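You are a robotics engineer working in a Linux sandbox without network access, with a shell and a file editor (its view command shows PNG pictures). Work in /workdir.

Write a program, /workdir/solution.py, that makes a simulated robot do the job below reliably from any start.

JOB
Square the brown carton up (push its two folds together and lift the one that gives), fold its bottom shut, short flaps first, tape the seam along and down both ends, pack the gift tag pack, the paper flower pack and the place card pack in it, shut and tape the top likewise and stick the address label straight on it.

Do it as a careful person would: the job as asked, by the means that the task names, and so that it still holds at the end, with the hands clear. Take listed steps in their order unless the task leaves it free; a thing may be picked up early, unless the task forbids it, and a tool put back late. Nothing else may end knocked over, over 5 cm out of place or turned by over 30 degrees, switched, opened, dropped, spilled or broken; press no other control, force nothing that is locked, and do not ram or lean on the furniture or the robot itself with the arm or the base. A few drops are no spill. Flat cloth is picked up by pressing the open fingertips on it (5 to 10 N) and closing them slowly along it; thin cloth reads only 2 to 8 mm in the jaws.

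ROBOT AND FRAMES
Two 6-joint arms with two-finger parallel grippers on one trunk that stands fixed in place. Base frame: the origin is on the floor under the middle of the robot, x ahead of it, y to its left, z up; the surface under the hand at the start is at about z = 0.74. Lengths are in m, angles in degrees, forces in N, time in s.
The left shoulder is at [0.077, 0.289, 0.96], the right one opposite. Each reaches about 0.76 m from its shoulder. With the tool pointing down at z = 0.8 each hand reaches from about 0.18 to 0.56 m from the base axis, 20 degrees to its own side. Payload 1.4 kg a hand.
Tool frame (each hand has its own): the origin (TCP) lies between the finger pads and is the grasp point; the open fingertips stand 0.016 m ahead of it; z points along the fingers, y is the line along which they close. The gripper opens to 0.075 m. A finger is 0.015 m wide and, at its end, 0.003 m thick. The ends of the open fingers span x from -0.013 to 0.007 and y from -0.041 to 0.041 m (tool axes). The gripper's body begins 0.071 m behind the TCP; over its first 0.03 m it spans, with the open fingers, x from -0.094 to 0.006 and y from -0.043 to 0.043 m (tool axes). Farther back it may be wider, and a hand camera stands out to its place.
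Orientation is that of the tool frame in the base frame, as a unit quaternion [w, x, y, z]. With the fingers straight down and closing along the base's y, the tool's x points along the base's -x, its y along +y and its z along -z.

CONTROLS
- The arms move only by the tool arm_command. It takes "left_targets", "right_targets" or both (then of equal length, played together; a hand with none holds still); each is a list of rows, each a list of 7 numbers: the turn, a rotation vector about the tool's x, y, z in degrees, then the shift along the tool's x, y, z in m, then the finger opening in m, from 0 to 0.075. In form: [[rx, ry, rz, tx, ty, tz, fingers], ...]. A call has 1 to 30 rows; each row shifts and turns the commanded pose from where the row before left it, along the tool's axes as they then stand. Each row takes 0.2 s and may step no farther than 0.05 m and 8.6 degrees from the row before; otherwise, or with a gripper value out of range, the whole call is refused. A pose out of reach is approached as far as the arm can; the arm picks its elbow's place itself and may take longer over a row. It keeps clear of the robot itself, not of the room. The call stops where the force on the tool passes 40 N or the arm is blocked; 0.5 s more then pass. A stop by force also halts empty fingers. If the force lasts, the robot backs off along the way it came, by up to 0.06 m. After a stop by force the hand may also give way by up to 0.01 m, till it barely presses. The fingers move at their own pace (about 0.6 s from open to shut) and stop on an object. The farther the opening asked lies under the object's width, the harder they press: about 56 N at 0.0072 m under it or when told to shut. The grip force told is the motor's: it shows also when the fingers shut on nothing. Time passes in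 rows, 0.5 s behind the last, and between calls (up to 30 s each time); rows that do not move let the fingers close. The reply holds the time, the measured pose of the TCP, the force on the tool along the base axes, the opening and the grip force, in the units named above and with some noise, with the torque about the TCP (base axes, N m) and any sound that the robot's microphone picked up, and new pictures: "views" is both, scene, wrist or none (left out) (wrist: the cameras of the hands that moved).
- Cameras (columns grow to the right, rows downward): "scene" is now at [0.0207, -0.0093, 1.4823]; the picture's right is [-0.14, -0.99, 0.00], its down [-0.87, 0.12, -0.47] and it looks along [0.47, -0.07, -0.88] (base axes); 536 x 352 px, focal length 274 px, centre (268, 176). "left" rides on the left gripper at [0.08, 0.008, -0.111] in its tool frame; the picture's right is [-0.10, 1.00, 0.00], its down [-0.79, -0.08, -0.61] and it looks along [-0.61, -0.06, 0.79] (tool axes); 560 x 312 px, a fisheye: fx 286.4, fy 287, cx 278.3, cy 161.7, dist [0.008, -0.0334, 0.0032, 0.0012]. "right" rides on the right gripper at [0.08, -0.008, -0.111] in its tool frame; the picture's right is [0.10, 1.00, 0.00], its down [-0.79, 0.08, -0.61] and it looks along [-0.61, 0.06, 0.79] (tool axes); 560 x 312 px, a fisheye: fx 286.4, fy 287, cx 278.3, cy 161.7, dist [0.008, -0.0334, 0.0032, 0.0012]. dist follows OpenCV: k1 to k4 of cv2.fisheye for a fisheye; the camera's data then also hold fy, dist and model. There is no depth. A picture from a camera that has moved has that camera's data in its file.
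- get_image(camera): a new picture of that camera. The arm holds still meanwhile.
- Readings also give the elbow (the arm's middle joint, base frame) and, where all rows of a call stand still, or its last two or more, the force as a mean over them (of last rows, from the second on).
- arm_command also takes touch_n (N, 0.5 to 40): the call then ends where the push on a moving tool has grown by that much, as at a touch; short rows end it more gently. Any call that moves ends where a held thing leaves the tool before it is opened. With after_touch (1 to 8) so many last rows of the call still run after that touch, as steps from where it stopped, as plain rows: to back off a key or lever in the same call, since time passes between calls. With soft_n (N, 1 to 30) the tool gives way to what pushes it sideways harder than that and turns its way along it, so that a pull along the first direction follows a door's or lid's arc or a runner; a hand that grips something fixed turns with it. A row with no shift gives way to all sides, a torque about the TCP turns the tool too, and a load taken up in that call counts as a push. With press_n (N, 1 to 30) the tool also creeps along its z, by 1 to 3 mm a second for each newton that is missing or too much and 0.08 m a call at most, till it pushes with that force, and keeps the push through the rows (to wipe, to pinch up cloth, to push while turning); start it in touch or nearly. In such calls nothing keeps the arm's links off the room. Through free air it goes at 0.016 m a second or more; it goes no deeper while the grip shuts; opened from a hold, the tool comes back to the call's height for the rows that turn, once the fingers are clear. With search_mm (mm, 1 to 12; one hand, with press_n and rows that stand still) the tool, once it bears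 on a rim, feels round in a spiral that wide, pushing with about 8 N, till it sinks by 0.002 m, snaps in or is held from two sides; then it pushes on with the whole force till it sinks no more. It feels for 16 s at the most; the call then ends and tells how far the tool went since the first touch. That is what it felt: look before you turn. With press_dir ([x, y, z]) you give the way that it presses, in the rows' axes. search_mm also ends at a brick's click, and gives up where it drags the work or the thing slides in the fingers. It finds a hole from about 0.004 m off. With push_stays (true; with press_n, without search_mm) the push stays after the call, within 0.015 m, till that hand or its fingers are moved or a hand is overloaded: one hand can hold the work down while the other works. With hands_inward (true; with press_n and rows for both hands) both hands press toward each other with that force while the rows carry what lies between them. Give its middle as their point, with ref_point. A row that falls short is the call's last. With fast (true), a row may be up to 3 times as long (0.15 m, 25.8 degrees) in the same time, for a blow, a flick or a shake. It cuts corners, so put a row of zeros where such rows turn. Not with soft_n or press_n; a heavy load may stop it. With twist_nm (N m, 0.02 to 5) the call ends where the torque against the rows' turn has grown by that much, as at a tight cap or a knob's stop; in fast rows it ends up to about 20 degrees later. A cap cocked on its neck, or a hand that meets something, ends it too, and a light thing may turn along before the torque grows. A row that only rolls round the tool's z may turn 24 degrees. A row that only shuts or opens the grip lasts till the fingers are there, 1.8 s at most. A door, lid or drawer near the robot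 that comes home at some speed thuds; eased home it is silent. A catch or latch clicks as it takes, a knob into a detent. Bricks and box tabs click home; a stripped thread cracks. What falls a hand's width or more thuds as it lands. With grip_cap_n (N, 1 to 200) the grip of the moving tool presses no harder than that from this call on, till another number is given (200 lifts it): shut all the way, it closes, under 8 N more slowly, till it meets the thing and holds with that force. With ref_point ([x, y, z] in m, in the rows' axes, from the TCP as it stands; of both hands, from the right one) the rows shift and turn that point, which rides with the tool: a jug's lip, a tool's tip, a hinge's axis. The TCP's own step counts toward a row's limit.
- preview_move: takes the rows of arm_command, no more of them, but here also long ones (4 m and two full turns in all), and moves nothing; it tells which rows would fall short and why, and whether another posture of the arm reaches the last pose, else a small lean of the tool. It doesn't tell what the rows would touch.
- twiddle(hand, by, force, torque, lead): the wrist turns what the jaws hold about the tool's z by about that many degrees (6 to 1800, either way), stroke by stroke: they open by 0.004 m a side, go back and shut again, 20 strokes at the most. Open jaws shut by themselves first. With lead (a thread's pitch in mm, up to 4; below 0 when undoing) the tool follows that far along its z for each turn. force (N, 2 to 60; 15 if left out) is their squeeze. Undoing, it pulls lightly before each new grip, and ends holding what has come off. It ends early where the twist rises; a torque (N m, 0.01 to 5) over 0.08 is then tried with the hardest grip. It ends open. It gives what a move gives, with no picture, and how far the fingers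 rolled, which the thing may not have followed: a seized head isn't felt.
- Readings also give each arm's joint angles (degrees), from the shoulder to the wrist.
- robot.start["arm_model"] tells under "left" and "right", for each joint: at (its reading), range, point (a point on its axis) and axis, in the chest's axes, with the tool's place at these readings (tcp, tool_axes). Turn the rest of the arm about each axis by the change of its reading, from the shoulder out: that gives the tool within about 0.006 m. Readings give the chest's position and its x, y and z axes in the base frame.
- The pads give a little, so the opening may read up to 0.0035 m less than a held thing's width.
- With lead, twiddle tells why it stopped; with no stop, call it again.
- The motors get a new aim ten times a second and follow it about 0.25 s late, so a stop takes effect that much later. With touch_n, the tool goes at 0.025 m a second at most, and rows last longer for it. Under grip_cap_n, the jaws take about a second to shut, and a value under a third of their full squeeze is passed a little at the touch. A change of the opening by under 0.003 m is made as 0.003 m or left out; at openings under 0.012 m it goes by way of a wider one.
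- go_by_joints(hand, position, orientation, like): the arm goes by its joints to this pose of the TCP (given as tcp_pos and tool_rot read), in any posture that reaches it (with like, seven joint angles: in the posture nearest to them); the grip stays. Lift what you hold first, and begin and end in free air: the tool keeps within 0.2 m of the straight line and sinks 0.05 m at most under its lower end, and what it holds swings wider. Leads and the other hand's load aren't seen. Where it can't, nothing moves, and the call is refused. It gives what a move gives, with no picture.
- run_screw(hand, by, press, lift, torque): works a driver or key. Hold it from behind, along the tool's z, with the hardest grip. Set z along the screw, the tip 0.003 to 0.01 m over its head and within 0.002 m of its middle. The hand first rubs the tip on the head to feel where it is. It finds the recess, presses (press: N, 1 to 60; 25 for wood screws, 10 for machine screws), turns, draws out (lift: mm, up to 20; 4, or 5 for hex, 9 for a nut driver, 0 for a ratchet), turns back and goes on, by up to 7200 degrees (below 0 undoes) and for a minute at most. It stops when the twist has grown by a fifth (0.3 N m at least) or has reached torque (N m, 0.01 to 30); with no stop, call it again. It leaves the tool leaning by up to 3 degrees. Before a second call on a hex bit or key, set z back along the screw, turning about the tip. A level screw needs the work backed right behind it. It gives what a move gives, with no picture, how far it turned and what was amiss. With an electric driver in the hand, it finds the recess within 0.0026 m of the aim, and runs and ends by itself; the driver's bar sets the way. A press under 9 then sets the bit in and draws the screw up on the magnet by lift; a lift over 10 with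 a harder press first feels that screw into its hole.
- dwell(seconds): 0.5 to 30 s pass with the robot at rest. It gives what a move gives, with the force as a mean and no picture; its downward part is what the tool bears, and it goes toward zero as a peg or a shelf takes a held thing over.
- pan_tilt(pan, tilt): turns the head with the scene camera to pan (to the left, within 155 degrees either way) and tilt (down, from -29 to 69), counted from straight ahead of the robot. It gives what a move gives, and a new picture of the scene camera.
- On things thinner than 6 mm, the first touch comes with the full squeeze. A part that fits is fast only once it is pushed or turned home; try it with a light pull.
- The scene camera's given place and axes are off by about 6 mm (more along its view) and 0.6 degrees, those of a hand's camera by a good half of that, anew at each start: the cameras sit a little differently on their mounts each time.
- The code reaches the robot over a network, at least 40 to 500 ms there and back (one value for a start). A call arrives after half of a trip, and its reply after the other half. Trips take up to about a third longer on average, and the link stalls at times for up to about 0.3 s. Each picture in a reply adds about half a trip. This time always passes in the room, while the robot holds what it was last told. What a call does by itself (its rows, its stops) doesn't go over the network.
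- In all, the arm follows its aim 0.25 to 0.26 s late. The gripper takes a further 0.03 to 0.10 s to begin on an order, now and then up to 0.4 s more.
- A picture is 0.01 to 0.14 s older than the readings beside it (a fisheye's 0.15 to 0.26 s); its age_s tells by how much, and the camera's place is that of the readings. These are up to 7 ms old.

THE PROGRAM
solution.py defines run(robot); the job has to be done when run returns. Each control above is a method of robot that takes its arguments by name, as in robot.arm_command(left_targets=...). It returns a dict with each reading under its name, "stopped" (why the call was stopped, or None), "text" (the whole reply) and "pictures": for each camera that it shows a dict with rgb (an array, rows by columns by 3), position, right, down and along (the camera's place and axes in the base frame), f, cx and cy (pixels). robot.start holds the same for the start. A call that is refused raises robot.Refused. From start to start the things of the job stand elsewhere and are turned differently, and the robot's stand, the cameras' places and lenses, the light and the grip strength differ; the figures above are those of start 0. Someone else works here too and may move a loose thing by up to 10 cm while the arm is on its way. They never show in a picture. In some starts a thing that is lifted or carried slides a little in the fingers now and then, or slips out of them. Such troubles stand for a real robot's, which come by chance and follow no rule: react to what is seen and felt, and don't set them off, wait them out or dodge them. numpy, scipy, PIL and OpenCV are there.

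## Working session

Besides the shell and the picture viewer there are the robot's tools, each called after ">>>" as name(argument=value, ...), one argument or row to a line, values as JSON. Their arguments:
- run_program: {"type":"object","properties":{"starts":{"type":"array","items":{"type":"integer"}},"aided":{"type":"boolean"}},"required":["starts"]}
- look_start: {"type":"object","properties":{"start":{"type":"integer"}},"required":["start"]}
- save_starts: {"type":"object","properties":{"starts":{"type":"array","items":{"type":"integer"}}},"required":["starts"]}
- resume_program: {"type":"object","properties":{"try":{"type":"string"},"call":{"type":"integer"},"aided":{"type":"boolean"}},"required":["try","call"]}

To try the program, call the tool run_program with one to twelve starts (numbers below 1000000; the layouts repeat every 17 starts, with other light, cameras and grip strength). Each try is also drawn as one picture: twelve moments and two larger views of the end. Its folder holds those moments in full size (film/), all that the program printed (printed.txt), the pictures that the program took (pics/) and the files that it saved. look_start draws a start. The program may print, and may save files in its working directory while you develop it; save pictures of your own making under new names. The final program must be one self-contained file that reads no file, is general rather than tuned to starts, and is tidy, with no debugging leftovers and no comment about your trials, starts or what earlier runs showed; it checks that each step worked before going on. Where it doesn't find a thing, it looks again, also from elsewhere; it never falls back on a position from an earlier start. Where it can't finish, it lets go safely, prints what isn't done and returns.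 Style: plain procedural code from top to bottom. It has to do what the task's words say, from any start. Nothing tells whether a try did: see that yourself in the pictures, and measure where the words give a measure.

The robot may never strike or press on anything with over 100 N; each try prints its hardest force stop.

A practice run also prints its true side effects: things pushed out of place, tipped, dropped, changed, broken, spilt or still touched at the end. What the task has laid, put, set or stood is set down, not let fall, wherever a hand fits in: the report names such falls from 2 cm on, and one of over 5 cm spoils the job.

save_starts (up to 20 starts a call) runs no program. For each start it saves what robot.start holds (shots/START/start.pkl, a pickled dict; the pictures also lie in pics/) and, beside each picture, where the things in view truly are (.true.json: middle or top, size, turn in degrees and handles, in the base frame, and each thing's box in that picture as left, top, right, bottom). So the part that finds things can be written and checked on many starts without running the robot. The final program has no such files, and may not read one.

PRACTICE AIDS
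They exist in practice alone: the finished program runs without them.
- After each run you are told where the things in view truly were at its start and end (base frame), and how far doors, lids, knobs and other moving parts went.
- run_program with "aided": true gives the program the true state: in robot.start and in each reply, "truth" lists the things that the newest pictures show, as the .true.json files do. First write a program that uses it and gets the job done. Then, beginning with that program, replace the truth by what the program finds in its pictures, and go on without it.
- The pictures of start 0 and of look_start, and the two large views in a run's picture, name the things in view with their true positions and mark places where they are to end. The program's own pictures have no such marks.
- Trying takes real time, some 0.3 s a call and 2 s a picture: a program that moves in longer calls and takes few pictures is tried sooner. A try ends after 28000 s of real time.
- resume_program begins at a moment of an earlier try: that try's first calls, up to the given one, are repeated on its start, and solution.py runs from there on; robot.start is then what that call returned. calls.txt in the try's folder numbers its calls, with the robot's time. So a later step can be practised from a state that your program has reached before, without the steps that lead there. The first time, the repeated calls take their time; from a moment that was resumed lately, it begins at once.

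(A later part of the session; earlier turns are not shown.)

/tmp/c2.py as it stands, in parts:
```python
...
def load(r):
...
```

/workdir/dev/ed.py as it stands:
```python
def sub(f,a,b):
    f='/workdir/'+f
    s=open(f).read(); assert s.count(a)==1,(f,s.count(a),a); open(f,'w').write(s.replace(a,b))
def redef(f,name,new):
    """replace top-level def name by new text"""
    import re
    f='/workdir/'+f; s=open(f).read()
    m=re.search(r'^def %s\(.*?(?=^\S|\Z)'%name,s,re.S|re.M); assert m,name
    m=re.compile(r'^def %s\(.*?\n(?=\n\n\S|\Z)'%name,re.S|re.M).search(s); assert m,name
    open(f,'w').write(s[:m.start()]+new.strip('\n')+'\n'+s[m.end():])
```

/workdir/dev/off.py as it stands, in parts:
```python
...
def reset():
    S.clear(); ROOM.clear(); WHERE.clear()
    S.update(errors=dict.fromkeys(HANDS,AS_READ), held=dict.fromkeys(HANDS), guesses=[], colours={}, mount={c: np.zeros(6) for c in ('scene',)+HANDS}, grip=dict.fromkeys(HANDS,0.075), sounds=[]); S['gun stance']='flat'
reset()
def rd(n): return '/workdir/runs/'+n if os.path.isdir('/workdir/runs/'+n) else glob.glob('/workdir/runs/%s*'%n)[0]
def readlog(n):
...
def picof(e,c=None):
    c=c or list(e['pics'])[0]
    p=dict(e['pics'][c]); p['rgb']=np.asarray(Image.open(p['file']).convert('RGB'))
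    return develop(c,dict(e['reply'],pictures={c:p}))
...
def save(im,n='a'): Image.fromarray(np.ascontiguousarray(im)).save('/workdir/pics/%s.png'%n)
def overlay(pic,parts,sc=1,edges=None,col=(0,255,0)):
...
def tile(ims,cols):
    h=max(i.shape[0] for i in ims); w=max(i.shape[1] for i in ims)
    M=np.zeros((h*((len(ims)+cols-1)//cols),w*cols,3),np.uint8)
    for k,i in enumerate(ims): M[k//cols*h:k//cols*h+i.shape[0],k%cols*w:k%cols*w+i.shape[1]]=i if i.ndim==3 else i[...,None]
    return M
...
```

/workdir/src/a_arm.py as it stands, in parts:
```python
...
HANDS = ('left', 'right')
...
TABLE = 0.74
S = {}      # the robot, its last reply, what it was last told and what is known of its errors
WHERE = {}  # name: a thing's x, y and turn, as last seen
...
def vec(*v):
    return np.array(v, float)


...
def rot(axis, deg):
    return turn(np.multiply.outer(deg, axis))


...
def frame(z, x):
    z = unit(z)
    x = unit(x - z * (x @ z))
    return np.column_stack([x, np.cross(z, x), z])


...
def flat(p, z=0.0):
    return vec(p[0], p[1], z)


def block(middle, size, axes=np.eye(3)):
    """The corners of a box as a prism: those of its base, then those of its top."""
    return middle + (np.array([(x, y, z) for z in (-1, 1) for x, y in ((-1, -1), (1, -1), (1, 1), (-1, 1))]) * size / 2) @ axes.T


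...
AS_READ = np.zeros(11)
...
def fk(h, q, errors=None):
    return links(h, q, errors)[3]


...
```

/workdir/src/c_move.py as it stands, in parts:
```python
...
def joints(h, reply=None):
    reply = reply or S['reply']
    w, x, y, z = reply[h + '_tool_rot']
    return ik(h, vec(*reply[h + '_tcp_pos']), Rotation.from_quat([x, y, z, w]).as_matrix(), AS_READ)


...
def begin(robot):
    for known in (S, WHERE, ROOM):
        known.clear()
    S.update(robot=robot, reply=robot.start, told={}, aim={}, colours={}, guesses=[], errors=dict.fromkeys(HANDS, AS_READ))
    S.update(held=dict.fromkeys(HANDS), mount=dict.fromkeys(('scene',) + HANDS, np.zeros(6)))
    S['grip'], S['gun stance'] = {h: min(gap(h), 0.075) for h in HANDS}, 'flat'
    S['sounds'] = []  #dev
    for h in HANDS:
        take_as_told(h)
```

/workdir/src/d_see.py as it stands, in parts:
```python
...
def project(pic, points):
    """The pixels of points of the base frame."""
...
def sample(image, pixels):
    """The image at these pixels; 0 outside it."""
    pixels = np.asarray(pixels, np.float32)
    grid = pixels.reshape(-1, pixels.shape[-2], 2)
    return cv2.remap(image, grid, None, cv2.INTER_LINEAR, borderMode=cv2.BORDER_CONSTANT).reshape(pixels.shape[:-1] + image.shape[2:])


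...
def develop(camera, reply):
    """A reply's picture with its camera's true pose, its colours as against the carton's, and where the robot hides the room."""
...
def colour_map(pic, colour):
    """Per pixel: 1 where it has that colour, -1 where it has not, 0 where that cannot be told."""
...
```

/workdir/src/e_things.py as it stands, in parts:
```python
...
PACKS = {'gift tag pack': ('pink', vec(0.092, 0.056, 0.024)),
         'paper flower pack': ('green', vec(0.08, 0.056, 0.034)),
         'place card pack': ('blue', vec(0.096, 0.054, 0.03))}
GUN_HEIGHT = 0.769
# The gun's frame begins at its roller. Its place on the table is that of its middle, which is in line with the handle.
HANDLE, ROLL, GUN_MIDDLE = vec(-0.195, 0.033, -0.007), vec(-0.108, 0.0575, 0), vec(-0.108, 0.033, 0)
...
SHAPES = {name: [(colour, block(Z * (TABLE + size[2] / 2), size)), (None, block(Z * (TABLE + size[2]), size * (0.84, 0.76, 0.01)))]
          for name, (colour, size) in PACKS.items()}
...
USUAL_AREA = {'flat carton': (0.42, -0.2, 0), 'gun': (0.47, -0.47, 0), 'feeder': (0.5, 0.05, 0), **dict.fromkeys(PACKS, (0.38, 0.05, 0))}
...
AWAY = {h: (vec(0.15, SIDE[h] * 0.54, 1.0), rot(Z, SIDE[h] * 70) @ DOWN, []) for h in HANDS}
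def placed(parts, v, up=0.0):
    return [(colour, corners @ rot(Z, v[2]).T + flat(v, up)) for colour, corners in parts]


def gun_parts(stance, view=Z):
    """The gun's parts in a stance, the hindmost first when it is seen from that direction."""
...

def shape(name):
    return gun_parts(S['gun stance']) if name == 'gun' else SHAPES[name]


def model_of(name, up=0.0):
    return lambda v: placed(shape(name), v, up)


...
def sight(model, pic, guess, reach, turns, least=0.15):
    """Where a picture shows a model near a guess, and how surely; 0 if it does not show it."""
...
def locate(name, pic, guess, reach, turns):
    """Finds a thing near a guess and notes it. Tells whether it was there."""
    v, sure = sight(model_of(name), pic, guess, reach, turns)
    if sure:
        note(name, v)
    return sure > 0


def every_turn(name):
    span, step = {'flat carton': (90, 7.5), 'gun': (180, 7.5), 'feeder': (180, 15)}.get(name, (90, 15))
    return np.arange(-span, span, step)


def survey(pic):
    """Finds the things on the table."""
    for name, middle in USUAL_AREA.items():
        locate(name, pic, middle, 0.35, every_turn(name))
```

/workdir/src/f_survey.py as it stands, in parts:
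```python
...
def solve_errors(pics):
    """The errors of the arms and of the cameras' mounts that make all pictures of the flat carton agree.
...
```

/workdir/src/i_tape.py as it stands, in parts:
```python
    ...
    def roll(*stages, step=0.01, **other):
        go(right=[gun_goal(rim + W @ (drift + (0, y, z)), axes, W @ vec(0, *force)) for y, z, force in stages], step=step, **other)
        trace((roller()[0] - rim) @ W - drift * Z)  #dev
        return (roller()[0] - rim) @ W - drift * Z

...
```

```bash
cd /workdir; cat dev/diag.py dev/common.py | head -120; cat runs/103_start206/pics/302_right.json; grep -n "def ease" -A14 src/*.py; grep -n "def aimed" -A8 src/*.py; grep -n "def finger_stands_out" -A8 src/*.py; grep -n "def outside" -A8 src/*.py; grep -n "def block" -A8 src/*.py; grep -n "def room_gap" -A16 src/*.py; cat dev/dry.py | head -60
```

```text
VERBOSE = LOUD = False


def cmp_carton(tag):
    T = TRUTH; c = T['brown carton']; v = WHERE['carton']
    a = [t['now'] if 'back' not in n else 180 - t['now'] for n, t in T.items() if n.endswith('wall')]
    fl = ' '.join(sorted(['%s%s%.0f' % (n.split()[2][0], n.split()[3][0].upper(), t['now']) for n, t in T.items() if 'flap' in n], key=lambda s: s[1] + s[0]))
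    if S['stance'] == 'lying':
        m = flat(c['centre']) + rot(Z, c['yaw']) @ X * 0.076 * cos(a[0]) * (len(v) > 8)
    else:
        m = flat(c['centre']) + rot(Z, c['yaw']) @ vec(0.076 * cos(a[0]), 0.077 if c['centre'][2] > 0.83 else -0.077, 0)
    print(tag, ((v[:2] - m[:2]) * 1000).round().astype(int), '%.0f sh%.0f' % (wrap(v[2] - c['yaw'] - 90, 180), a[0] - 90), (v[:3] * (100, 100, 1)).round().astype(int), *([v[4:].round().astype(int), fl] if VERBOSE else []))


def cmp_thing(name):
    v = WHERE[name]
    if name == 'gun':
        t = TRUTH['blue tape gun']; m = flat(t['centre']) + rot(Z, t['yaw']) @ (vec(0.033, -0.017 * cos(t['tilt']), 0)); print(S['gun stance'], t['tilt'], end=' '); d = wrap(v[2] - t['yaw'])
    elif name == 'flat carton':
        t = TRUTH['brown carton']; m = flat(t['centre']) - rot(Z, t['yaw'] + 90) @ Y * 0.075; d = wrap(v[2] - t['yaw'] - 90)
    elif name == 'feeder':
        t = TRUTH['address label']; m = flat(t['centre']) + rot(Z, t['yaw'] + 90) @ X * 0.033; d = wrap(v[2] - t['yaw'] - 90)
    else:
        t = TRUTH[name]; m = vec(*t['centre']); d = wrap(v[2] - t['yaw'], 180)
    print('#%d %s err %s %.1f' % (S['robot'].n, name[:6], ((v[:2] - m[:2]) * 1000).round().astype(int), d), np.round(S['seen'][1:], 2), v.round(3))


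_watch, _reach_over, _has_moved, _ffc = watch, reach_over, has_moved, find_flat_carton


def watch(*a, **k):
    import sys
    try:
        return _watch(*a, **k)
    finally:
        if 'brown carton' in TRUTH and (LOUD or S['seen'][1] > 4 or S['seen'][2] < 0.42): cmp_carton('#%d %s %s' % (S['robot'].n, sys._getframe(1).f_code.co_name, S['seen'][1:]))


def reach_over(h, name, hover):
    r = _reach_over(h, name, hover)
    if TRUTH and (LOUD or not r): cmp_thing(name)
    return r


def find_flat_carton():
    _ffc()
    if TRUTH and LOUD: cmp_thing('flat carton')


def has_moved(*a):
    r = _has_moved(*a)
    if r or S['seen'][1] < 0.3: print('has_moved', r, S['seen'])
    return r


def resync():
    S['told'] = {h: joints(h) for h in HANDS}
    S['aim'] = {h: (*pose(h), []) for h in HANDS}


def packs_now():
    rim, W = carton()
    print('#%d' % S['robot'].n, [(n[:2], ((vec(*t['centre']) - flat(rim, TABLE)) @ W * 1000).round().astype(int).tolist(), t['yaw'], t['tilt']) for n, t in TRUTH.items() if 'pack' in n], S['sounds'])
    S['sounds'].clear()


def trace(at):
    if LOUD: print(*(at * 1000).round().astype(int), ''.join(w[0] for w in S['sounds']), end='|')


def done(words):
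    odd = sorted({w for w in S['sounds'] if w not in ('rip', 'snap', 'nothing')})
    S['sounds'].clear()
    print('#%d %s' % (S['robot'].n, words[:4]), *odd, end=' ')
    if 'carton' in WHERE and 'brown carton' in TRUTH and words[:4] in ('squa', 'stan', 'tipp'): cmp_carton('')
    elif words[:4] in ('pack', 'fold'): print()
    if 'label' in words and TRUTH: label_now('')


def troubled():
    import sys, traceback
    print('   at #%d t%.0f' % (S['robot'].n, S['reply']['t']), [(f.name, f.lineno) for f in traceback.extract_tb(sys.exc_info()[2]) if f.name not in ('insist', 'go', 'play', 'call', 'both')][:4])


def packed(name):
    v, sure = sight(model_of(name, BERTHS[name][3]), look('right'), WHERE['carton'][:3], 0.08, every_turn(name))
    rim, W = carton()
    print('seen', ((flat(v) - flat(rim)) @ W * 1000).round()[:2], round(v[2]), S['seen'][1:], end=' ')
    if name in TRUTH:
        t = TRUTH[name]; print(((vec(*t['centre']) - flat(rim, TABLE)) @ W * 1000).round().astype(int).tolist(), t['yaw'], t['tilt'], end=' ')


def label_now(tag):
    t = TRUTH['address label']; rim, W = carton()
    print('#%d' % S['robot'].n, tag, ((vec(*t['centre']) - rim) @ W * 1000).round(), t['yaw'], t['tilt'], t['foot_top_z'], 'carton', TRUTH['brown carton']['yaw'], S['sounds'])
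    S['sounds'].clear()
{"position": [0.2298, -0.0361, 0.9499], "right": [-0.9199, 0.3922, -0.0041], "down": [0.3033, 0.718, 0.6265], "along": [0.2486, 0.575, -0.7795], "f": 286.4, "cx": 278.3, "cy": 161.7, "fy": 287.0, "dist": [0.008, -0.0334, 0.0032, 0.0012], "model": "fisheye", "age_s": 0.196}src/b_plan.py:50:def ease(h, goal, opening, but=()):
src/b_plan.py-51-    """How well a hand gets to a goal: the least of its joints' leeway (degrees) and its room (mm)."""
src/b_plan.py-52-    q = ik(h, *goal[:2])
src/b_plan.py-53-    return leeway(q) if leeway(q) < 0 else min(leeway(q), 1000 * room_gap(h, q, opening, but) + 6)
src/b_plan.py-54-
src/b_plan.py-55-
src/b_plan.py-56-def strides(h, way, shift, angle):
src/b_plan.py-57-    """The steps between the joint angles of a way, as multiples of the shift or the angle that is allowed."""
src/b_plan.py-58-    p, R = fk(h, way, AS_READ)
src/b_plan.py-59-    turns = rotvec(np.swapaxes(R[:-1], 1, 2) @ R[1:])
src/b_plan.py-60-    return np.maximum(np.linalg.norm(np.diff(p, axis=0), axis=1) / shift, np.linalg.norm(turns, axis=1) / angle)
src/b_plan.py-61-
src/b_plan.py-62-
src/b_plan.py-63-def joint_rows(h, way):
src/b_plan.py-64-    """Joint angles along a way, as far apart as one row may go."""
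--
src/h_fold.py:88:def ease_creases():
src/h_fold.py-89-    for height, push in ((0.0105, 19), (0.009, 22), (0.0105, 22), (0.012, 22), (0.0105, 24), (0.0075, 24)):
src/h_fold.py-90-        find_flat_carton()
src/h_fold.py-91-        line_up()
src/h_fold.py-92-        if flex(height, push):
src/h_fold.py-93-            S['stance'] = 'lying'
src/h_fold.py-94-            note_carton(np.r_[WHERE['flat carton'], -82, np.zeros(8)])
src/h_fold.py-95-            del ROOM['flat carton']
src/h_fold.py-96-            return
src/h_fold.py-97-    raise Trouble('neither fold of the carton gives')
src/h_fold.py-98-
src/h_fold.py-99-
src/h_fold.py-100-def square():
src/h_fold.py-101-    """Pushes the folds together, lifts the right one and folds it well over, since it springs back."""
src/h_fold.py-102-    def at(y, z):
src/i_tape.py:299:def aimed(azimuth, tilt, roll=0):
src/i_tape.py-300-    """The tool's axes when it leans from straight down toward a heading; unrolled, its camera is underneath."""
src/i_tape.py-301-    return rot(Z, azimuth) @ rot(Y, -tilt) @ rot(Z, roll) @ DOWN
src/i_tape.py-302-
src/i_tape.py-303-
src/i_tape.py-304-def finger_stands_out(R, way, depth):
src/i_tape.py-305-    """How far the shut fingers reach from their tips in a level direction, within that height above the tips."""
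src/i_tape.py-306-    ends = np.array([(x, y, 0) for x in (-0.009, 0.006) for y in (-0.003, 0.003)])
src/i_tape.py-307-    roots = np.array([(x, y, -0.087) for x in (-0.095, 0.006) for y in (-0.026, 0.026)])
src/i_tape.py:304:def finger_stands_out(R, way, depth):
src/i_tape.py-305-    """How far the shut fingers reach from their tips in a level direction, within that height above the tips."""
src/i_tape.py-306-    ends = np.array([(x, y, 0) for x in (-0.009, 0.006) for y in (-0.003, 0.003)])
src/i_tape.py-307-    roots = np.array([(x, y, -0.087) for x in (-0.095, 0.006) for y in (-0.026, 0.026)])
src/i_tape.py-308-    points = np.vstack([ends + (roots - ends) * t for t in np.linspace(0, 1, 30)]) @ R.T
src/i_tape.py-309-    return (points[points[:, 2] <= depth] @ way).max()
src/i_tape.py-310-
src/i_tape.py-311-
src/i_tape.py-312-def push_round(contact, normal, wanted):
src/b_plan.py:25:def outside(points, box):
src/b_plan.py-26-    middle, axes, half = box
src/b_plan.py-27-    e = np.abs((points - middle) @ axes) - half
src/b_plan.py-28-    return np.linalg.norm(np.maximum(e, 0), axis=-1) + np.minimum(e.max(-1), 0)
src/b_plan.py-29-
src/b_plan.py-30-
src/b_plan.py-31-def room_gap(h, q, opening=None, but=()):
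src/b_plan.py-32-    """How far the arm stays from itself, from the line above its shoulder, the table and all things but those named."""
src/b_plan.py-33-    middles, radii = balls(h, q, opening)
src/a_arm.py:70:def block(middle, size, axes=np.eye(3)):
src/a_arm.py-71-    """The corners of a box as a prism: those of its base, then those of its top."""
src/a_arm.py-72-    return middle + (np.array([(x, y, z) for z in (-1, 1) for x, y in ((-1, -1), (1, -1), (1, 1), (-1, 1))]) * size / 2) @ axes.T
src/a_arm.py-73-
src/a_arm.py-74-
src/a_arm.py-75-def disc(middle, radius, height):
src/a_arm.py-76-    return middle + np.array([(radius * cos(a), radius * sin(a), z) for z in (-height / 2, height / 2) for a in range(0, 360, 20)])
src/a_arm.py-77-
src/a_arm.py-78-
src/b_plan.py:31:def room_gap(h, q, opening=None, but=()):
src/b_plan.py-32-    """How far the arm stays from itself, from the line above its shoulder, the table and all things but those named."""
src/b_plan.py-33-    middles, radii = balls(h, q, opening)
src/b_plan.py-34-    own = np.linalg.norm(middles[..., 17:, None, :] - middles[..., None, :4, :], axis=-1).min(-1) - radii[17:] - 0.05
src/b_plan.py-35-    own = np.minimum(own, np.linalg.norm(middles[..., 17:, :2] - middles[..., :1, :2], axis=-1) - 0.08)
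src/b_plan.py-36-    middles, radii = middles[..., 3:, :], radii[3:]
src/b_plan.py-37-    d = middles[..., 2] - TABLE
src/b_plan.py-38-    for box in [b for name in ROOM if name not in but for b in ROOM[name]] + [ROBOT_PLATE, ROBOT_MAST]:
src/b_plan.py-39-        d = np.minimum(d, outside(middles, box))
src/b_plan.py-40-    return np.minimum((d - radii).min(-1), own.min(-1))
src/b_plan.py-41-
src/b_plan.py-42-
src/b_plan.py-43-def arm_gap(q):
src/b_plan.py-44-    """How far the two arms stay from each other."""
src/b_plan.py-45-    (a, ra), (b, rb) = (balls(h, q[h]) for h in HANDS)
src/b_plan.py-46-    a, b = a[..., 6:, None, :], b[..., None, 6:, :]
src/b_plan.py-47-    return (np.linalg.norm(a - b, axis=-1) - ra[6:, None] - rb[6:]).min((-1, -2))
# dry run: mock robot, no vision. usage: exec this, then dry(k, fn)
exec(open('/workdir/dev/off.py').read())
import sys
class Mock:
    def __init__(s,k):
        s.start=pickle.load(open('/workdir/shots/%d/start.pkl'%k,'rb')); s.t=0; s.n=0
        s.P={h:fk(h,joints(h,s.start),AS_READ) for h in HANDS}; s.g=dict.fromkeys(HANDS,0.075)
    def rep(s):
        r={'stopped':None,'text':'','t':s.t}; s.n+=1
        for h in HANDS:
            x,y,z,w=Rotation.from_matrix(s.P[h][1]).as_quat()
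            r.update({h+'_tcp_pos':s.P[h][0],h+'_tool_rot':[w,x,y,z],h+'_finger_gap':max(s.g[h],MOCKGAP.get(h,0.002)),h+'_ft_force':[0,0,0],h+'_gripper_force':50})
        return r
    def arm_command(s,**kw):
        for h in HANDS:
            rows=kw.get(h+'_targets',[])
            assert len(rows)<=30
            for r in rows:
                r=np.array(r); assert np.linalg.norm(r[:3])<=8.6 and np.linalg.norm(r[3:6])<=0.05 and 0<=r[6]<=0.075,r
                p,R=s.P[h]; s.P[h]=(p+R@r[3:6],R@turn(r[:3])); s.g[h]=r[6]
            if rows: n=len(rows)
        s.t+=0.2*n+0.8
        return s.rep()
    def dwell(s,seconds): s.t+=seconds+0.3; return s.rep()
    def get_image(s,camera): s.t+=0.45; return s.rep()
MOCKGAP={}; STAT={}
def who():
    fr=sys._getframe(2)
    while fr.f_code.co_name in ('go','both','travel','approach','<dictcomp>','<listcomp>','<genexpr>','play','fingers','order_for','_play','_order','within_reach'): fr=fr.f_back
    return fr.f_code.co_name
def stat(key,v):
    d=STAT.setdefault(key,{}); 
    if K not in d or v[0]<d[K][0]: d[K]=v
_order0,_play0=order_for,play
def order_for(h,p,R,loads):
    return _order0(h,p,R,loads)
_reach0=within_reach
def within_reach(h,p,R,pivot,low=JOINT_LOW,high=JOINT_HIGH):
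    q=_reach0(h,p,R,pivot,low,high); m=np.minimum(q-low,high-q); j=m.argmin(); P,Q=fk(h,q); e=np.linalg.norm(P+Q@pivot-p-R@pivot)*1000
    stat((who(),h,'lee'),(-round(float(np.linalg.norm(rotvec(R.T@Q)))),'J%d%s%s'%(j+1,'-' if q[j]-low[j]<high[j]-q[j] else '+','!%d'%e if e>2 else '')))
    return q
def play(ways,grips=None,hold=0,**o):
    w=who()
    for h,way in ways.items():
        m,r=balls(h,way,(grips or {}).get(h)); m,r=m[:,3:],r[3:]
        for name in ROOM:
            if 'carton' not in name and not (name in DRYBUT.get(w,())): d=np.min([outside(m,b)-r for b in ROOM[name]],0).min(0); stat((w,h,'room'),(round(1000*float(d.min())),name[:4]+str(d.argmin()+3)))
        d=(outside(m,ROBOT_PLATE)-r).min(0); stat((w,h,'room'),(round(1000*float(d.min())),'plate%d'%(d.argmin()+3)))
    n=len(way); stat((w,'both','arms'),(round(1000*float(arm_gap({h:ways.get(h,np.tile(S['told'][h],(n,1))) for h in HANDS}).min())),''))
    return _play0(ways,grips,hold,**o)
DRYBUT={}
def look(c): call('get_image',camera=c)
def locate(*a): return True
def has_moved(*a): look('scene'); return False
def watch(*a,**k):
    travel(grip=0.075, **{h: lookout(h) for h in HANDS}); [look(c) for c in 'abc']
GUNS={10:(0.52,-0.64,5),11:(0.54,-0.56,0),14:(0.49,-0.58,10),15:(0.36,-0.41,0),16:(0.48,-0.55,25)}
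def dry(k,fn):
    global K
    K=k; reset(); T=LAY[k]; begin(Mock(k))
```

```bash
cd /workdir; sed -n 141,215p src/i_tape.py; cat > dev/rec206.py <<'E'
exec(open('/workdir/dev/off.py').read())
st=pickle.load(open('/workdir/shots/206/start.pkl','rb'))
D='/workdir/runs/103_start206/pics/'
MOUNT={}
for h in HANDS:
    p,R=fk(h,joints(h,st),AS_READ); c=st['pictures'][h]
    MOUNT[h]=(R.T@(vec(*c['position'])-p), R.T@frame(c['along'],vec(*c['right'])))
def pic206(n):
    cam=n.split('_')[1]; c=json.load(open(D+n+'.json')); c['rgb']=np.asarray(Image.open(D+n+'.png').convert('RGB'))
    r={'pictures':{cam:c}}
    for h in HANDS:
        p,R=AWAY[h][:2]
        if h==cam:
            R=frame(c['along'],vec(*c['right']))@MOUNT[h][1].T; p=vec(*c['position'])-R@MOUNT[h][0]
        r.update({h+'_tcp_pos':p,h+'_tool_rot':np.roll(Rotation.from_matrix(R).as_quat(),1),h+'_finger_gap':0.075})
    return develop(cam,r)
E
cat > /tmp/r1.py <<'E'
exec(open('/workdir/dev/rec206.py').read())
class Rb: start=st
S['robot']=Rb; S['told']={h:joints(h,st) for h in HANDS}; S['reply']=st
locate('flat carton', pic206('002_scene'), USUAL_AREA['flat carton'], 0.35, every_turn('flat carton'))
S['colours'].clear(); survey(pic206('002_scene'))
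names='006_left 009_left 013_left 016_left 020_left 023_left 028_right 032_right 035_right 039_right 042_right 046_right 050_scene'.split()
solve_errors([pic206(n) for n in names]); print(S['seen']); survey(pic206('050_scene')); print(WHERE)
pickle.dump({k:S[k] for k in ('errors','mount','colours')},open('/tmp/cal206.pkl','wb'))
print(S['errors'])
print(open('/workdir/runs/090_start53/printed.txt').read()[:1500])
E
python3 /tmp/r1.py
```

```text
def sight_gun(pic, seen, reach, turns):
    """Adds what a picture shows to the place and the score of each stance, and notes the gun in the best one."""
    def model(v):
        return placed(gun_parts(stance, (pic['at'] - flat(v, GUN_HEIGHT)) @ rot(Z, v[2])), v)
    if 'carton' in WHERE:
        pic['free'] *= paint(pic, carton_model(WHERE['carton'])) == 0
    for stance, (guess, score) in seen.items():
        v, sure = sight(model, pic, guess, reach, turns, 0)
        if sure and v[0] < 0.74:
            seen[stance] = (v, score + sure)
    S['gun stance'] = max(seen, key=lambda stance: seen[stance][1])
    note('gun', seen[S['gun stance']][0])
    return seen[S['gun stance']][1] > 0


def find_fallen_gun():
    travel(**AWAY)
    seen = dict.fromkeys(GUN_STANCES, (vec(0.48, -0.55, 0), 0))
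    found = sight_gun(turn_head(-40, 56), seen, 0.3, every_turn('gun'))
    turn_head(*HEAD)
    if not found:
        find_again('gun')
        seen = dict.fromkeys(GUN_STANCES, (WHERE['gun'], 0))
    sight_gun(look_along('right', flat(WHERE['gun'], GUN_HEIGHT), vec(0.4, -0.2, -0.9)), seen, 0.08, np.arange(-30, 31, 7.5))


def right_gun():
    """Finds the gun wherever it has fallen, brings its handle within reach and turns it the right way up."""
    for _ in range(9):
        find_fallen_gun()
        v, parking = WHERE['gun'], parking_place()
        if S['gun stance'] not in ('flat', 'upturned'):
            topple_gun(v)
        elif np.linalg.norm(v[:2] - parking[:2]) > 0.05 and max(grip_ease(grip) for grip in MOVING_GRIPS if not grip[2]) < 0:
            drag_gun(parking)
        elif S['gun stance'] == 'upturned':
            roll_gun_over()
        else:
            return
    raise Trouble('the tape gun does not get the right way up')


def carry_gun(to):
    for _ in range(5):
        if np.linalg.norm(WHERE['gun'][:2] - to[:2]) < 0.025 and abs(wrap(WHERE['gun'][2] - to[2])) < 10:
            return
        take_gun(MOVING_GRIPS, to)
        lay_gun(to)
        find_again('gun', ['right'])
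    raise Trouble('the tape gun does not get to its place')


def move_gun(to):
    if S['attempt']:
        right_gun()
    carry_gun(to)


def park_gun():
    S['parking'] = parking_place()
    move_gun(S['parking'])


def put_gun_back():
    move_gun(S.get('gun home', WHERE['gun']))


# ---------------------------------------------------------------- taping

def holding_seam(up, down=0.0):
    """The left hand's goal with a fingertip on each long flap, near the seam's left end."""
    rim, W = carton()
    return tip(rim + W @ Y * 0.07 + Z * up, W @ rot(X, -48) @ rot(Z, -90) @ DOWN, -Z * down)


('calibration', 6, 6, 0.49)
{'flat carton': array([ 0.3881, -0.2069, -4.2547]), 'gun': array([ 0.4385, -0.4921,  6.3035]), 'feeder': array([ 0.5549,  0.0922, -7.6859]), 'gift tag pack': array([ 0.2627,  0.0313, 55.5599]), 'paper flower pack': array([ 0.291 ,  0.1603, 66.3961]), 'place card pack': array([  0.415 ,   0.1483, -21.1319])}
{'left': array([-0.3255,  1.0284,  0.0617,  0.5049, -1.4546,  1.4178,  0.9755,  4.1762,  0.3681,  0.1539, -0.8846]), 'right': array([-0.1712,  0.6175,  0.2914,  0.4691, -0.5194,  4.8591,  2.2517, -3.2029, -0.1974, -0.1175, -0.6915])}
#42 find #42 find Trouble in laying the tape gun ready: stopped in row 4 (right hand): the held thing left the tool; the commanded pose is now the measured one
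   at #51 t92 [('park_gun', 1468), ('move_gun', 1461), ('lay_gun', 1408), ('after_stop', 305)]
#61 layi #81 easi #95 squa  [ 1 -2] 0 sh2 [ 42 -20  -3]
#108 stan  [2 0] 0 sh-1 [ 43 -16   0]
depth 0.053 height 0.003 #136 fold 
#166 tapi #184 push_round (6, 0.62) [0 2] -0 sh-3 [ 46 -17  44]
#193 turn tape [ 6 13 31] tape [ 6 49 53] Trouble in taping the other half of the bottom: stopped in row 18 (right hand): the held thing left the tool; the commanded pose is now the measured one
   at #259 t506 [('tape_right_half', 1558), ('lay_strip', 1522), ('swing_gun', 1358), ('after_stop', 305)]
#268 insist (8, 0.57) [-1  0] -0 sh-3 [ 44 -17   6]
tape [ 2 27 42] tape [ 2 51 59] #322 tapi #341 tipp  [0 3] -0 sh-3 [ 43 -21  -2]
#354 stan  [ 2 -3] -0 sh-3 [ 42 -21   1]
#370 spre set -0 seen [42. -3.] -89 (0.82, np.float64(0.49)) [42, -3, 19] -89.0 0 #383 pack 
set -0 seen [-26.  -3.] -90 (0.92, np.float64(0.68)) [-27, -3, 24] 89.0 0 #406 pack 
set -1 seen [-18.   1.] 1 (0.62, np.float64(0.88)) [-19, -2, 56] -180.0 0 #429 pack 
#433 look depth 0.051 height 0.003 #453 fold 
#483 tapi #501 turn #531 tapi label 0.00 label 0.95 #560 stic #560  [-30.   3.   2.] -178.0 0 [0.834, 0.836] carton -87.0 []
#572 putt #576 taki The job is done.
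```

```bash
cd /workdir; cat > /tmp/e1.py <<'E'
exec(open('/workdir/dev/ed.py').read())
sub('src/e_things.py',"""GUN_HEIGHT = 0.769
""","""# Per stance of a pack: its axes. One that stands has its base toward y.
PACK_STANCES = {'flat': np.eye(3), 'upturned': rot(X, 180), 'on its side': rot(X, 90), 'on its end': rot(X, 90) @ rot(Z, 90)}
GUN_HEIGHT = 0.769
""")
sub('src/e_things.py',"""def shape(name):
    return gun_parts(S['gun stance']) if name == 'gun' else SHAPES[name]
""","""def pack_height(name, stance):
    return np.abs(PACK_STANCES[stance][2]) @ PACKS[name][1]


def pack_parts(name, stance, view=Z):
    \"\"\"A pack's tray, lid and print in a stance, the hindmost first when it is seen from that direction.\"\"\"
    (colour, size), axes = PACKS[name], PACK_STANCES[stance]
    tray, lid, face = (block(Z * (TABLE + pack_height(name, stance) / 2) + axes @ Z * size[2] * level, size * share, axes)
                       for level, share in ((-0.33, (0.98, 0.98, 0.34)), (0.17, (1, 1, 0.66)), (0.5, (0.84, 0.76, 0.01))))
    if view @ axes[:, 2] > 0:
        return [(None, tray), (colour, lid), (None, face)]
    return [(colour, lid), ('white' if stance == 'upturned' else None, tray)]


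def shape(name):
    if name in PACKS and S['pack stances'][name] != 'flat':
        return pack_parts(name, S['pack stances'][name])
    return gun_parts(S['gun stance']) if name == 'gun' else SHAPES[name]
""")
sub('src/c_move.py',"""    S['sounds'] = []  #dev
    for h in HANDS:
        take_as_told""","""    S['pack stances'] = dict.fromkeys(PACKS, 'flat')
    S['sounds'] = []  #dev
    for h in HANDS:
        take_as_told""")
sub('dev/off.py',"S['gun stance']='flat'","S['gun stance']='flat'; S['pack stances']=dict.fromkeys(PACKS,'flat')")
E
python3 /tmp/e1.py; cat > /tmp/r2.py <<'E'
exec(open('/workdir/dev/rec206.py').read())
S.update(pickle.load(open('/tmp/cal206.pkl','rb')))
name='gift tag pack'; ims=[]
for n in '293_right 302_right 306_right 310_left 316_left 321_left 332_right 336_right 344_scene 350_right'.split():
    pic=pic206(n); out=[]; t0=time.time()
    guess=vec(0.27,0.02,55)
    v,s=sight(model_of(name),pic,guess,0.11,every_turn(name)); out.append('old %.2f'%s); best=(0,None)
    for stance in PACK_STANCES:
        def model(v): return placed(pack_parts(name,stance,(pic['at']-flat(v,TABLE))@rot(Z,v[2])),v)
        v,s=sight(model,pic,guess,0.11,np.arange(-180,180,15) if 'on' in stance else every_turn(name),0)
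        out.append('%s %.2f+%.2f %s'%(stance[-4:],*S['seen'][1:],(v*(1000,1000,1)).round().astype(int)))
        if s>best[0]: best=(s,model(v))
    print(n,' | '.join(out),'%.1fs'%(time.time()-t0))
    ims.append(overlay(pic,best[1])[:312,:536])
save(tile(ims,3))
E
python3 /tmp/r2.py
```

```text
293_right old 1.69 | flat 0.89+0.80 [260  34  56] | rned 0.72+0.19 [261  35  56] | side 0.49+0.60 [ 267    5 -123] |  end 0.41+0.54 [ 257   -3 -124] 0.3s
302_right old 1.02 | flat 0.47+0.56 [280 -30  27] | rned 0.38+0.00 [303 -22  25] | side 0.91+0.84 [259 -27 207] |  end 0.82+0.69 [254 -20  27] 0.6s
306_right old 0.86 | flat 0.44+0.43 [268   8  27] | rned 0.24+0.22 [275  12  27] | side 0.88+0.89 [256 -20  27] |  end 0.74+0.56 [252 -40 207] 0.4s
310_left old 0.88 | flat 0.43+0.46 [230 -60  26] | rned 0.41+0.04 [251   8   9] | side 0.91+0.80 [256 -22  28] |  end 0.70+0.06 [275 -20  25] 0.5s
316_left old 0.85 | flat 0.48+0.35 [229 -21  28] | rned 0.40+0.26 [221 -35  27] | side 0.82+0.52 [258 -29 205] |  end 0.74+0.23 [260 -17  27] 0.5s
321_left old 0.73 | flat 0.42+0.32 [252 -13  27] | rned 0.46+0.27 [264 -49  27] | side 0.95+0.88 [255 -22  27] |  end 0.84+0.81 [240 -21  27] 0.5s
332_right old 0.86 | flat 0.43+0.44 [328 -17  27] | rned 0.31+0.02 [292  19  69] | side 0.91+0.88 [301 -16 207] |  end 0.85+0.32 [285 -24 207] 0.5s
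336_right old 0.88 | flat 0.46+0.41 [308  17  27] | rned 0.41+0.21 [312  20  27] | side 0.91+1.00 [302 -16 207] |  end 0.72+0.69 [300 -25 207] 0.5s
344_scene old 0.77 | flat 0.41+0.36 [321 -34  26] | rned 0.35+0.07 [326 -37  25] | side 0.89+0.50 [301 -13  30] |  end 0.81+0.20 [283 -15  25] 0.5s
350_right old 0.83 | flat 0.40+0.41 [328 -20  28] | rned 0.22+0.00 [324  -4  28] | side 0.89+0.98 [298  -8  27] |  end 0.81+0.12 [292 -11  30] 0.6s
```

View /workdir/pics/a.png

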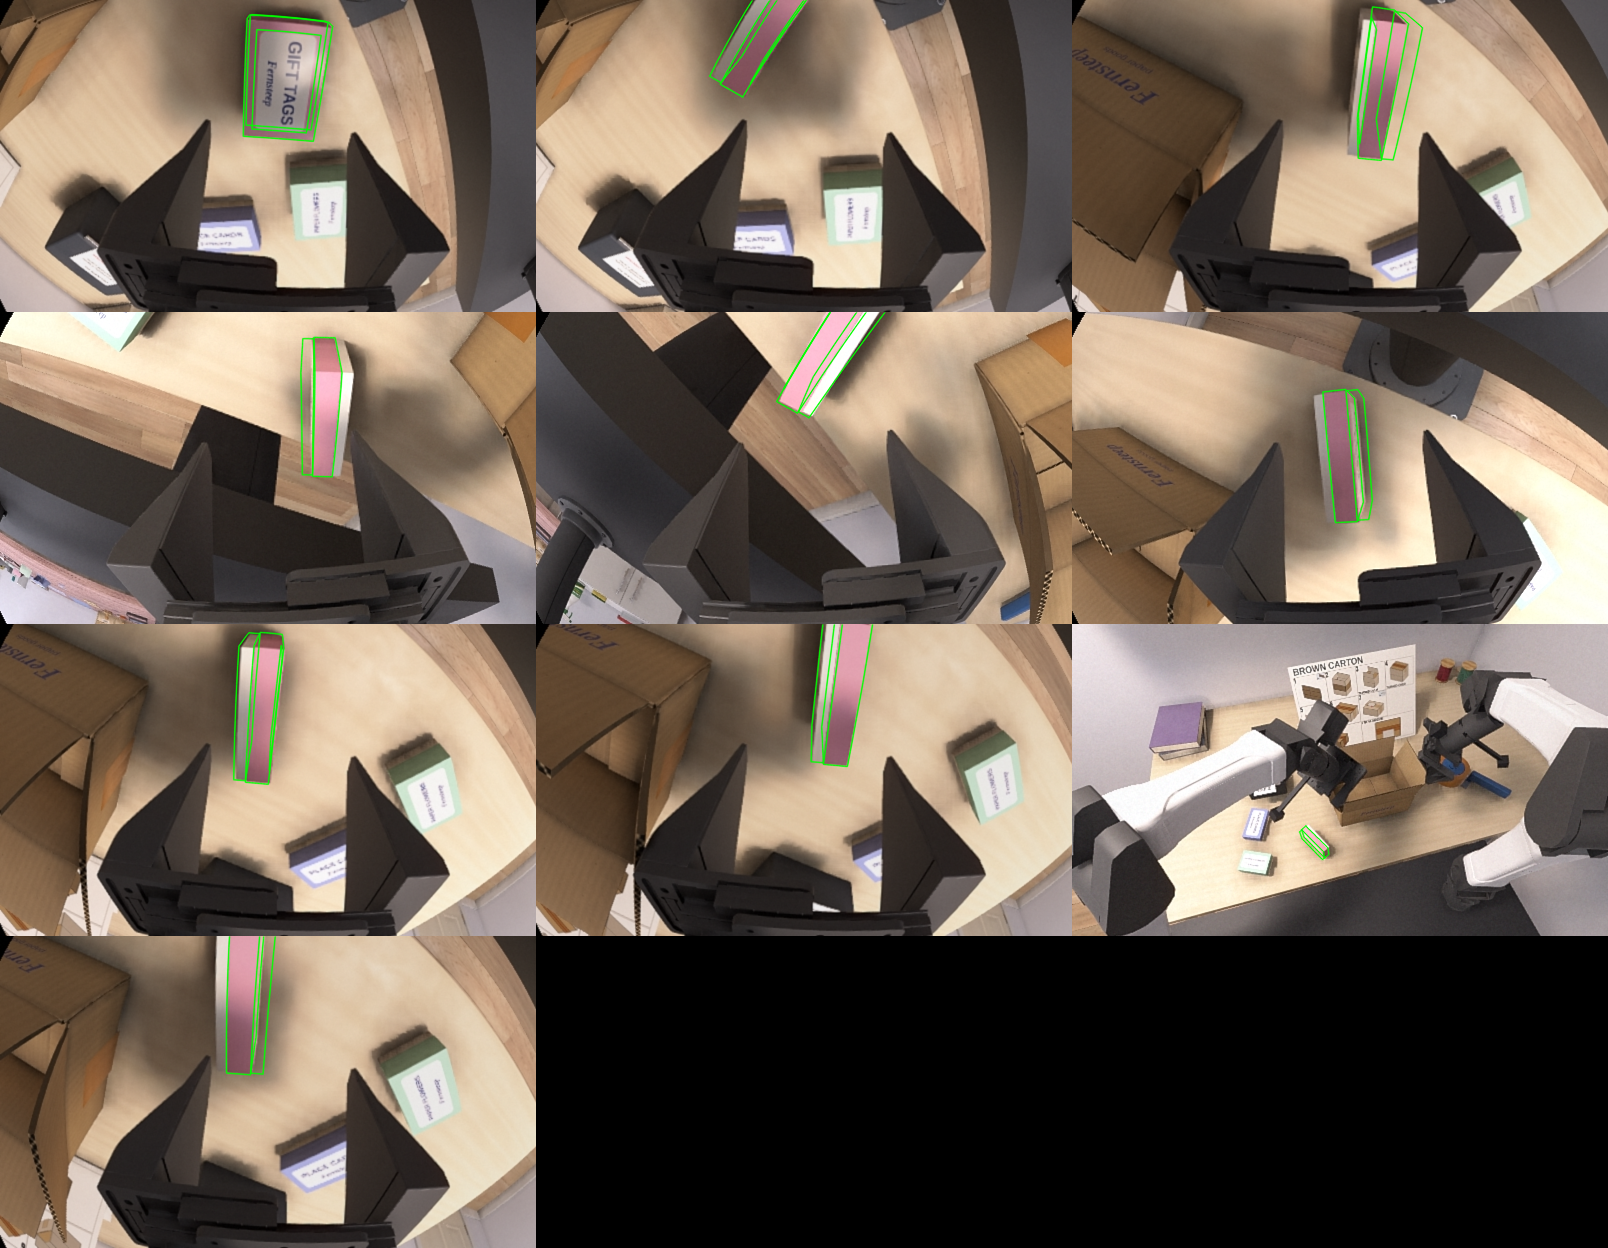

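```bash
cd /workdir; cat > /tmp/r2.py <<'E'
exec(open('/workdir/dev/rec206.py').read())
S.update(pickle.load(open('/tmp/cal206.pkl','rb')))
name='gift tag pack'; ims=[]
for n in '302_right 306_right 310_left 316_left 321_left 332_right 336_right 344_scene 350_right 354_left 360_right 364_left 369_right 399_left 443_left'.split():
    pic=pic206(n); out=[]; t0=time.time()
    guess=vec(0.27,0.02,55); stance='on its side'
    def model(v): return placed(pack_parts(name,stance,(pic['at']-flat(v,TABLE))@rot(Z,v[2])),v)
    v,s=sight(model,pic,guess,0.11,np.arange(-180,180,15),0)
    W=rot(Z,v[2]); t=PACKS[name][1][2]
    def white(y):
        pts=flat(v,TABLE+0.056)+np.array([(x,y*t+d,0) for x in np.linspace(-0.035,0.035,9) for d in (-0.001,0,0.001)])@W.T
        px=project(pic,pts); return sample(colour_map(pic,'white'),px).mean(), sample(pic['warm'],px).mean(), sample(pic['light'],px).mean()
    print(n,round(v[2])%360,np.round(white(0.33),2),np.round(white(-0.67),2))
E
python3 /tmp/r2.py
cat > /tmp/r3.py <<'E'
exec(open('/workdir/dev/off.py').read())
import sys
from multiprocessing import Pool
def one(run):
    out=[]; L=readlog(run)
    states={}
    f=open(rd(run)+'/state.pkl','rb')
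    want={e['n']-1 for e in L if e['name']=='get_image' and any(t.startswith('reach_over') for t in e['tags']) and any(t.startswith(('take_pack','slide')) for t in e['tags']) and not any(t.startswith('find_again') for t in e['tags'])}
    while True:
        try: k,st,room,tr,wh=pickle.load(f)
        except Exception: break
        if k in want: states[k]=(st,wh)
    for e in L:
        if e['n']-1 in states:
            st,wh=states[e['n']-1]; S.update(st); WHERE.clear(); WHERE.update(wh)
            name=[n for n in PACKS if n in WHERE][0]; pic=picof(e)
            v,s=sight(model_of(name),pic,WHERE[name],0.11,np.arange(-36,37,12)); r=[s]
            for stance in list(PACK_STANCES)[1:]:
                def model(v): return placed(pack_parts(name,stance,(pic['at']-flat(v,TABLE))@rot(Z,v[2])),v)
                r.append(sight(model,pic,WHERE[name],0.11,np.arange(-180,180,15) if 'on' in stance else every_turn(name))[1])
            out.append((max(r[1:])-r[0],run,e['n'],name[:5],np.round(r,2)))
    return out
runs=[os.path.basename(d) for d in sorted(glob.glob('/workdir/runs/10[02]_*')) if os.path.exists(d+'/log.pkl')]
with Pool(min(8,os.cpu_count())) as p: R=sum(p.map(one,runs),[])
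R.sort(key=lambda r:-r[0]); print(len(R), np.percentile([r[4][0] for r in R],[0,5,25,50]))
for r in R[:14]: print('%.2f'%r[0],*r[1:])
E
time timeout 250 python3 /tmp/r3.py
```

```text
302_right 207 [ 0.4  -0.3   0.07] [-0.78 -0.19 -0.36]
306_right 27 [-0.99 -0.28  0.39] [ 0.76 -0.46  0.37]
310_left 28 [-1.   -0.23 -0.08] [ 0.98 -0.48  0.27]
316_left 205 [ 1.   -0.55  0.52] [-0.78 -0.2   0.14]
321_left 27 [-0.34 -0.36  0.11] [ 0.53 -0.46 -0.05]
332_right 207 [ 0.63 -0.47  0.25] [-1.   -0.27  0.15]
336_right 207 [ 0.89 -0.48  0.43] [-0.98 -0.29  0.38]
344_scene 30 [-0.12 -0.38  0.42] [ 0.9  -0.5   0.49]
350_right 27 [-0.99 -0.28 -0.08] [ 0.59 -0.47  0.25]
354_left 207 [ 0.85 -0.48  0.21] [-0.82 -0.32  0.4 ]
360_right 207 [ 0.54 -0.46  0.19] [-0.7  -0.31  0.14]
364_left 207 [ 0.87 -0.48  0.18] [-0.91 -0.31  0.37]
369_right 207 [ 0.39 -0.44 -0.18] [-0.66 -0.32  0.05]
399_left 207 [ 0.84 -0.48  0.19] [-0.86 -0.31  0.39]
443_left 207 [ 0.82 -0.48  0.17] [-0.9  -0.31  0.37]
multiprocessing.pool.RemoteTraceback: 
"""
Traceback (most recent call last):
  File "/tmp/r3.py", line 20, in one
    r.append(sight(model,pic,WHERE[name],0.11,np.arange(-180,180,15) if 'on' in stance else every_turn(name))[1])
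             ~~~~~^^^^^^^^^^^^^^^^^^^^^^^^^^^^^^^^^^^^^^^^^^^^^^^^^^^^^^^^^^^^^^^^^^^^^^^^^^^^^^^^^^^^^^^^^^^
  File "/workdir/src/e_things.py", line 86, in sight
    v, share = fit([pic], model, v, (0.01, 0.01, 6), (5, 4, 3, 3))
               ~~~^^^^^^^^^^^^^^^^^^^^^^^^^^^^^^^^^^^^^^^^^^^^^^^^
  File "/workdir/src/d_see.py", line 183, in fit
    J = np.column_stack([residuals(x + d) - r for d in np.diag(spread) * 0.01]) * 100
                         ~~~~~~~~~^^^^^^^
  File "/workdir/src/d_see.py", line 178, in residuals
    return np.concatenate([misses(pic, parts, e) for pic, e in zip(shifted(x), edges)])
                           ~~~~~~^^^^^^^^^^^^^^^
  File "/workdir/src/d_see.py", line 162, in misses
    return ((project(pic, weights @ np.vstack([c for _, c in parts])) - pixels) * normals).sum(1)
                          ~~~~~~~~^~~~~~~~~~~~~~~~~~~~~~~~~~~~~~~~~~
ValueError: matmul: Input operand 1 has a mismatch in its core dimension 0, with gufunc signature (n?,k),(k,m?)->(n?,m?) (size 24 is different from 16)
"""

The above exception was the direct cause of the following exception:

Traceback (most recent call last):
  File "/tmp/r3.py", line 24, in <module>
    with Pool(min(8,os.cpu_count())) as p: R=sum(p.map(one,runs),[])
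                                                 ~~~~~^^^^^^^^^^
ValueError: matmul: Input operand 1 has a mismatch in its core dimension 0, with gufunc signature (n?,k),(k,m?)->(n?,m?) (size 24 is different from 16)

real	0m30.849s
user	0m51.755s
sys	0m0.557s
```

```bash
cd /workdir; cat > /tmp/e2.py <<'E'
exec(open('/workdir/dev/ed.py').read())
sub('src/e_things.py',"""    tray, lid, face = (block(Z * (TABLE + pack_height(name, stance) / 2) + axes @ Z * size[2] * level, size * share, axes)
                       for level, share in ((-0.33, (0.98, 0.98, 0.34)), (0.17, (1, 1, 0.66)), (0.5, (0.84, 0.76, 0.01))))
    if view @ axes[:, 2] > 0:
        return [(None, tray), (colour, lid), (None, face)]
    return [(colour, lid), ('white' if stance == 'upturned' else None, tray)]
""","""    layers = ('white', -0.33, (0.98, 0.98, 0.34)), (colour, 0.17, (1, 1, 0.66)), (None, 0.5, (0.84, 0.76, 0.01))
    parts = [(kind, block(Z * (TABLE + pack_height(name, stance) / 2) + axes @ Z * size[2] * level, size * share, axes))
             for kind, level, share in layers]
    return parts if view @ axes[:, 2] > 0 else parts[::-1]
""")
E
python3 /tmp/e2.py; cat > /tmp/r2.py <<'E'
exec(open('/workdir/dev/rec206.py').read())
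S.update(pickle.load(open('/tmp/cal206.pkl','rb')))
name='gift tag pack'; ims=[]
for n in '293_right 302_right 306_right 310_left 316_left 321_left 332_right 336_right 344_scene 350_right 354_left 360_right 364_left 369_right 399_left 443_left'.split():
    pic=pic206(n); out=[]; t0=time.time()
    guess=vec(0.27,0.02,55)
    v,s=sight(model_of(name),pic,guess,0.11,every_turn(name)); out.append('old %.2f'%s); best=(0,None)
    for stance in list(PACK_STANCES)[1:]:
        def model(v): return placed(pack_parts(name,stance,(pic['at']-flat(v,TABLE))@rot(Z,v[2])),v)
        v,s=sight(model,pic,guess,0.11,np.arange(-180,180,12),0)
        out.append('%s %.2f+%.2f %s'%(stance[-4:],*S['seen'][1:],(v*(1000,1000,1)).round().astype(int)))
    print(n,' | '.join(out),'%.1fs'%(time.time()-t0))
E
python3 /tmp/r2.py; time timeout 250 python3 /tmp/r3.py
```

```text
293_right old 1.69 | rned 0.72+0.19 [ 261   35 -124] | side 0.43+0.30 [260   9  57] |  end 0.48+0.08 [255  14  80] 0.7s
302_right old 1.02 | rned 0.28+0.00 [294  -4  43] | side 0.72+0.40 [258 -26 205] |  end 0.58+0.35 [242 -32 207] 1.1s
306_right old 0.86 | rned 0.23+0.04 [275  18  19] | side 0.70+0.51 [260 -28 207] |  end 0.52+0.26 [254 -38 207] 0.8s
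310_left old 0.88 | rned 0.42+0.04 [250   9   7] | side 0.76+0.49 [259 -28 206] |  end 0.67+0.29 [277 -15 207] 0.8s
316_left old 0.85 | rned 0.41+0.31 [225 -33  27] | side 0.86+0.63 [259 -28 207] |  end 0.73+0.44 [262 -22 207] 1.0s
321_left old 0.73 | rned 0.33+0.02 [ 253  -58 -125] | side 0.76+0.58 [258 -29 206] |  end 0.67+0.33 [247 -27 207] 1.1s
332_right old 0.86 | rned 0.26+0.00 [309  -7  37] | side 0.71+0.49 [301 -16 207] |  end 0.67+0.40 [291 -19 207] 1.1s
336_right old 0.88 | rned 0.23+0.01 [ 308    8 -125] | side 0.73+0.45 [302 -16 207] |  end 0.30+0.04 [282 134 217] 1.1s
344_scene old 0.77 | rned 0.35+0.07 [326 -37  25] | side 0.78+0.90 [305 -19 209] |  end 0.67+0.60 [285 -22 210] 1.0s
350_right old 0.83 | rned 0.32+0.01 [319 -33  19] | side 0.72+0.55 [301 -16 207] |  end 0.63+0.39 [293 -14 207] 1.2s
354_left old 1.09 | rned 0.43+0.05 [309  33  19] | side 0.61+0.45 [301 -18 207] |  end 0.33+0.24 [242 136  89] 1.1s
360_right old 0.86 | rned 0.46+0.22 [289 -44  29] | side 0.71+0.56 [301 -16 207] |  end 0.61+0.35 [287 -15 207] 1.2s
364_left old 0.83 | rned 0.34+0.04 [309  37  13] | side 0.62+0.44 [302 -17 207] |  end 0.48+0.28 [306 -30 207] 1.1s
369_right old 0.89 | rned 0.33+0.23 [318 -30  27] | side 0.65+0.57 [302 -16 207] |  end 0.58+0.30 [283 -18 206] 1.1s
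399_left old 0.86 | rned 0.36+0.05 [311  36  19] | side 0.61+0.43 [302 -17 207] |  end 0.47+0.27 [306 -30 207] 1.1s
443_left old 0.86 | rned 0.40+0.05 [268  32 -77] | side 0.60+0.43 [302 -17 207] |  end 0.45+0.28 [306 -31 207] 0.9s
175 [0.    1.082 1.47  1.59 ]
0.65 102_start134 296 paper [0.91 1.56 0.89 0.98]
0.47 102_start134 291 paper [0.9  1.38 0.84 0.9 ]
0.36 102_start120 258 gift  [1.14 1.5  0.   0.  ]
0.35 102_start134 306 paper [0.75 1.1  0.   0.  ]
0.32 100_start116 310 place [1.28 1.6  0.   0.  ]
0.26 102_start122 306 place [1.31 1.57 0.84 0.82]
0.19 100_start106 329 place [1.29 1.48 0.88 0.82]
0.18 102_start128 398 place [1.24 1.42 0.84 0.94]
0.17 102_start132 295 place [1.04 1.21 0.86 0.  ]
0.14 100_start112 304 paper [1.42 1.56 0.75 0.  ]
0.13 102_start129 326 place [1.36 1.5  0.   0.  ]
0.11 100_start111 271 paper [1.21 1.33 0.59 0.  ]
0.08 102_start129 313 paper [1.5  1.59 0.   0.  ]
0.08 102_start134 382 place [1.26 1.34 0.72 0.74]
real	0m51.729s
user	1m27.944s
sys	0m0.462s
```

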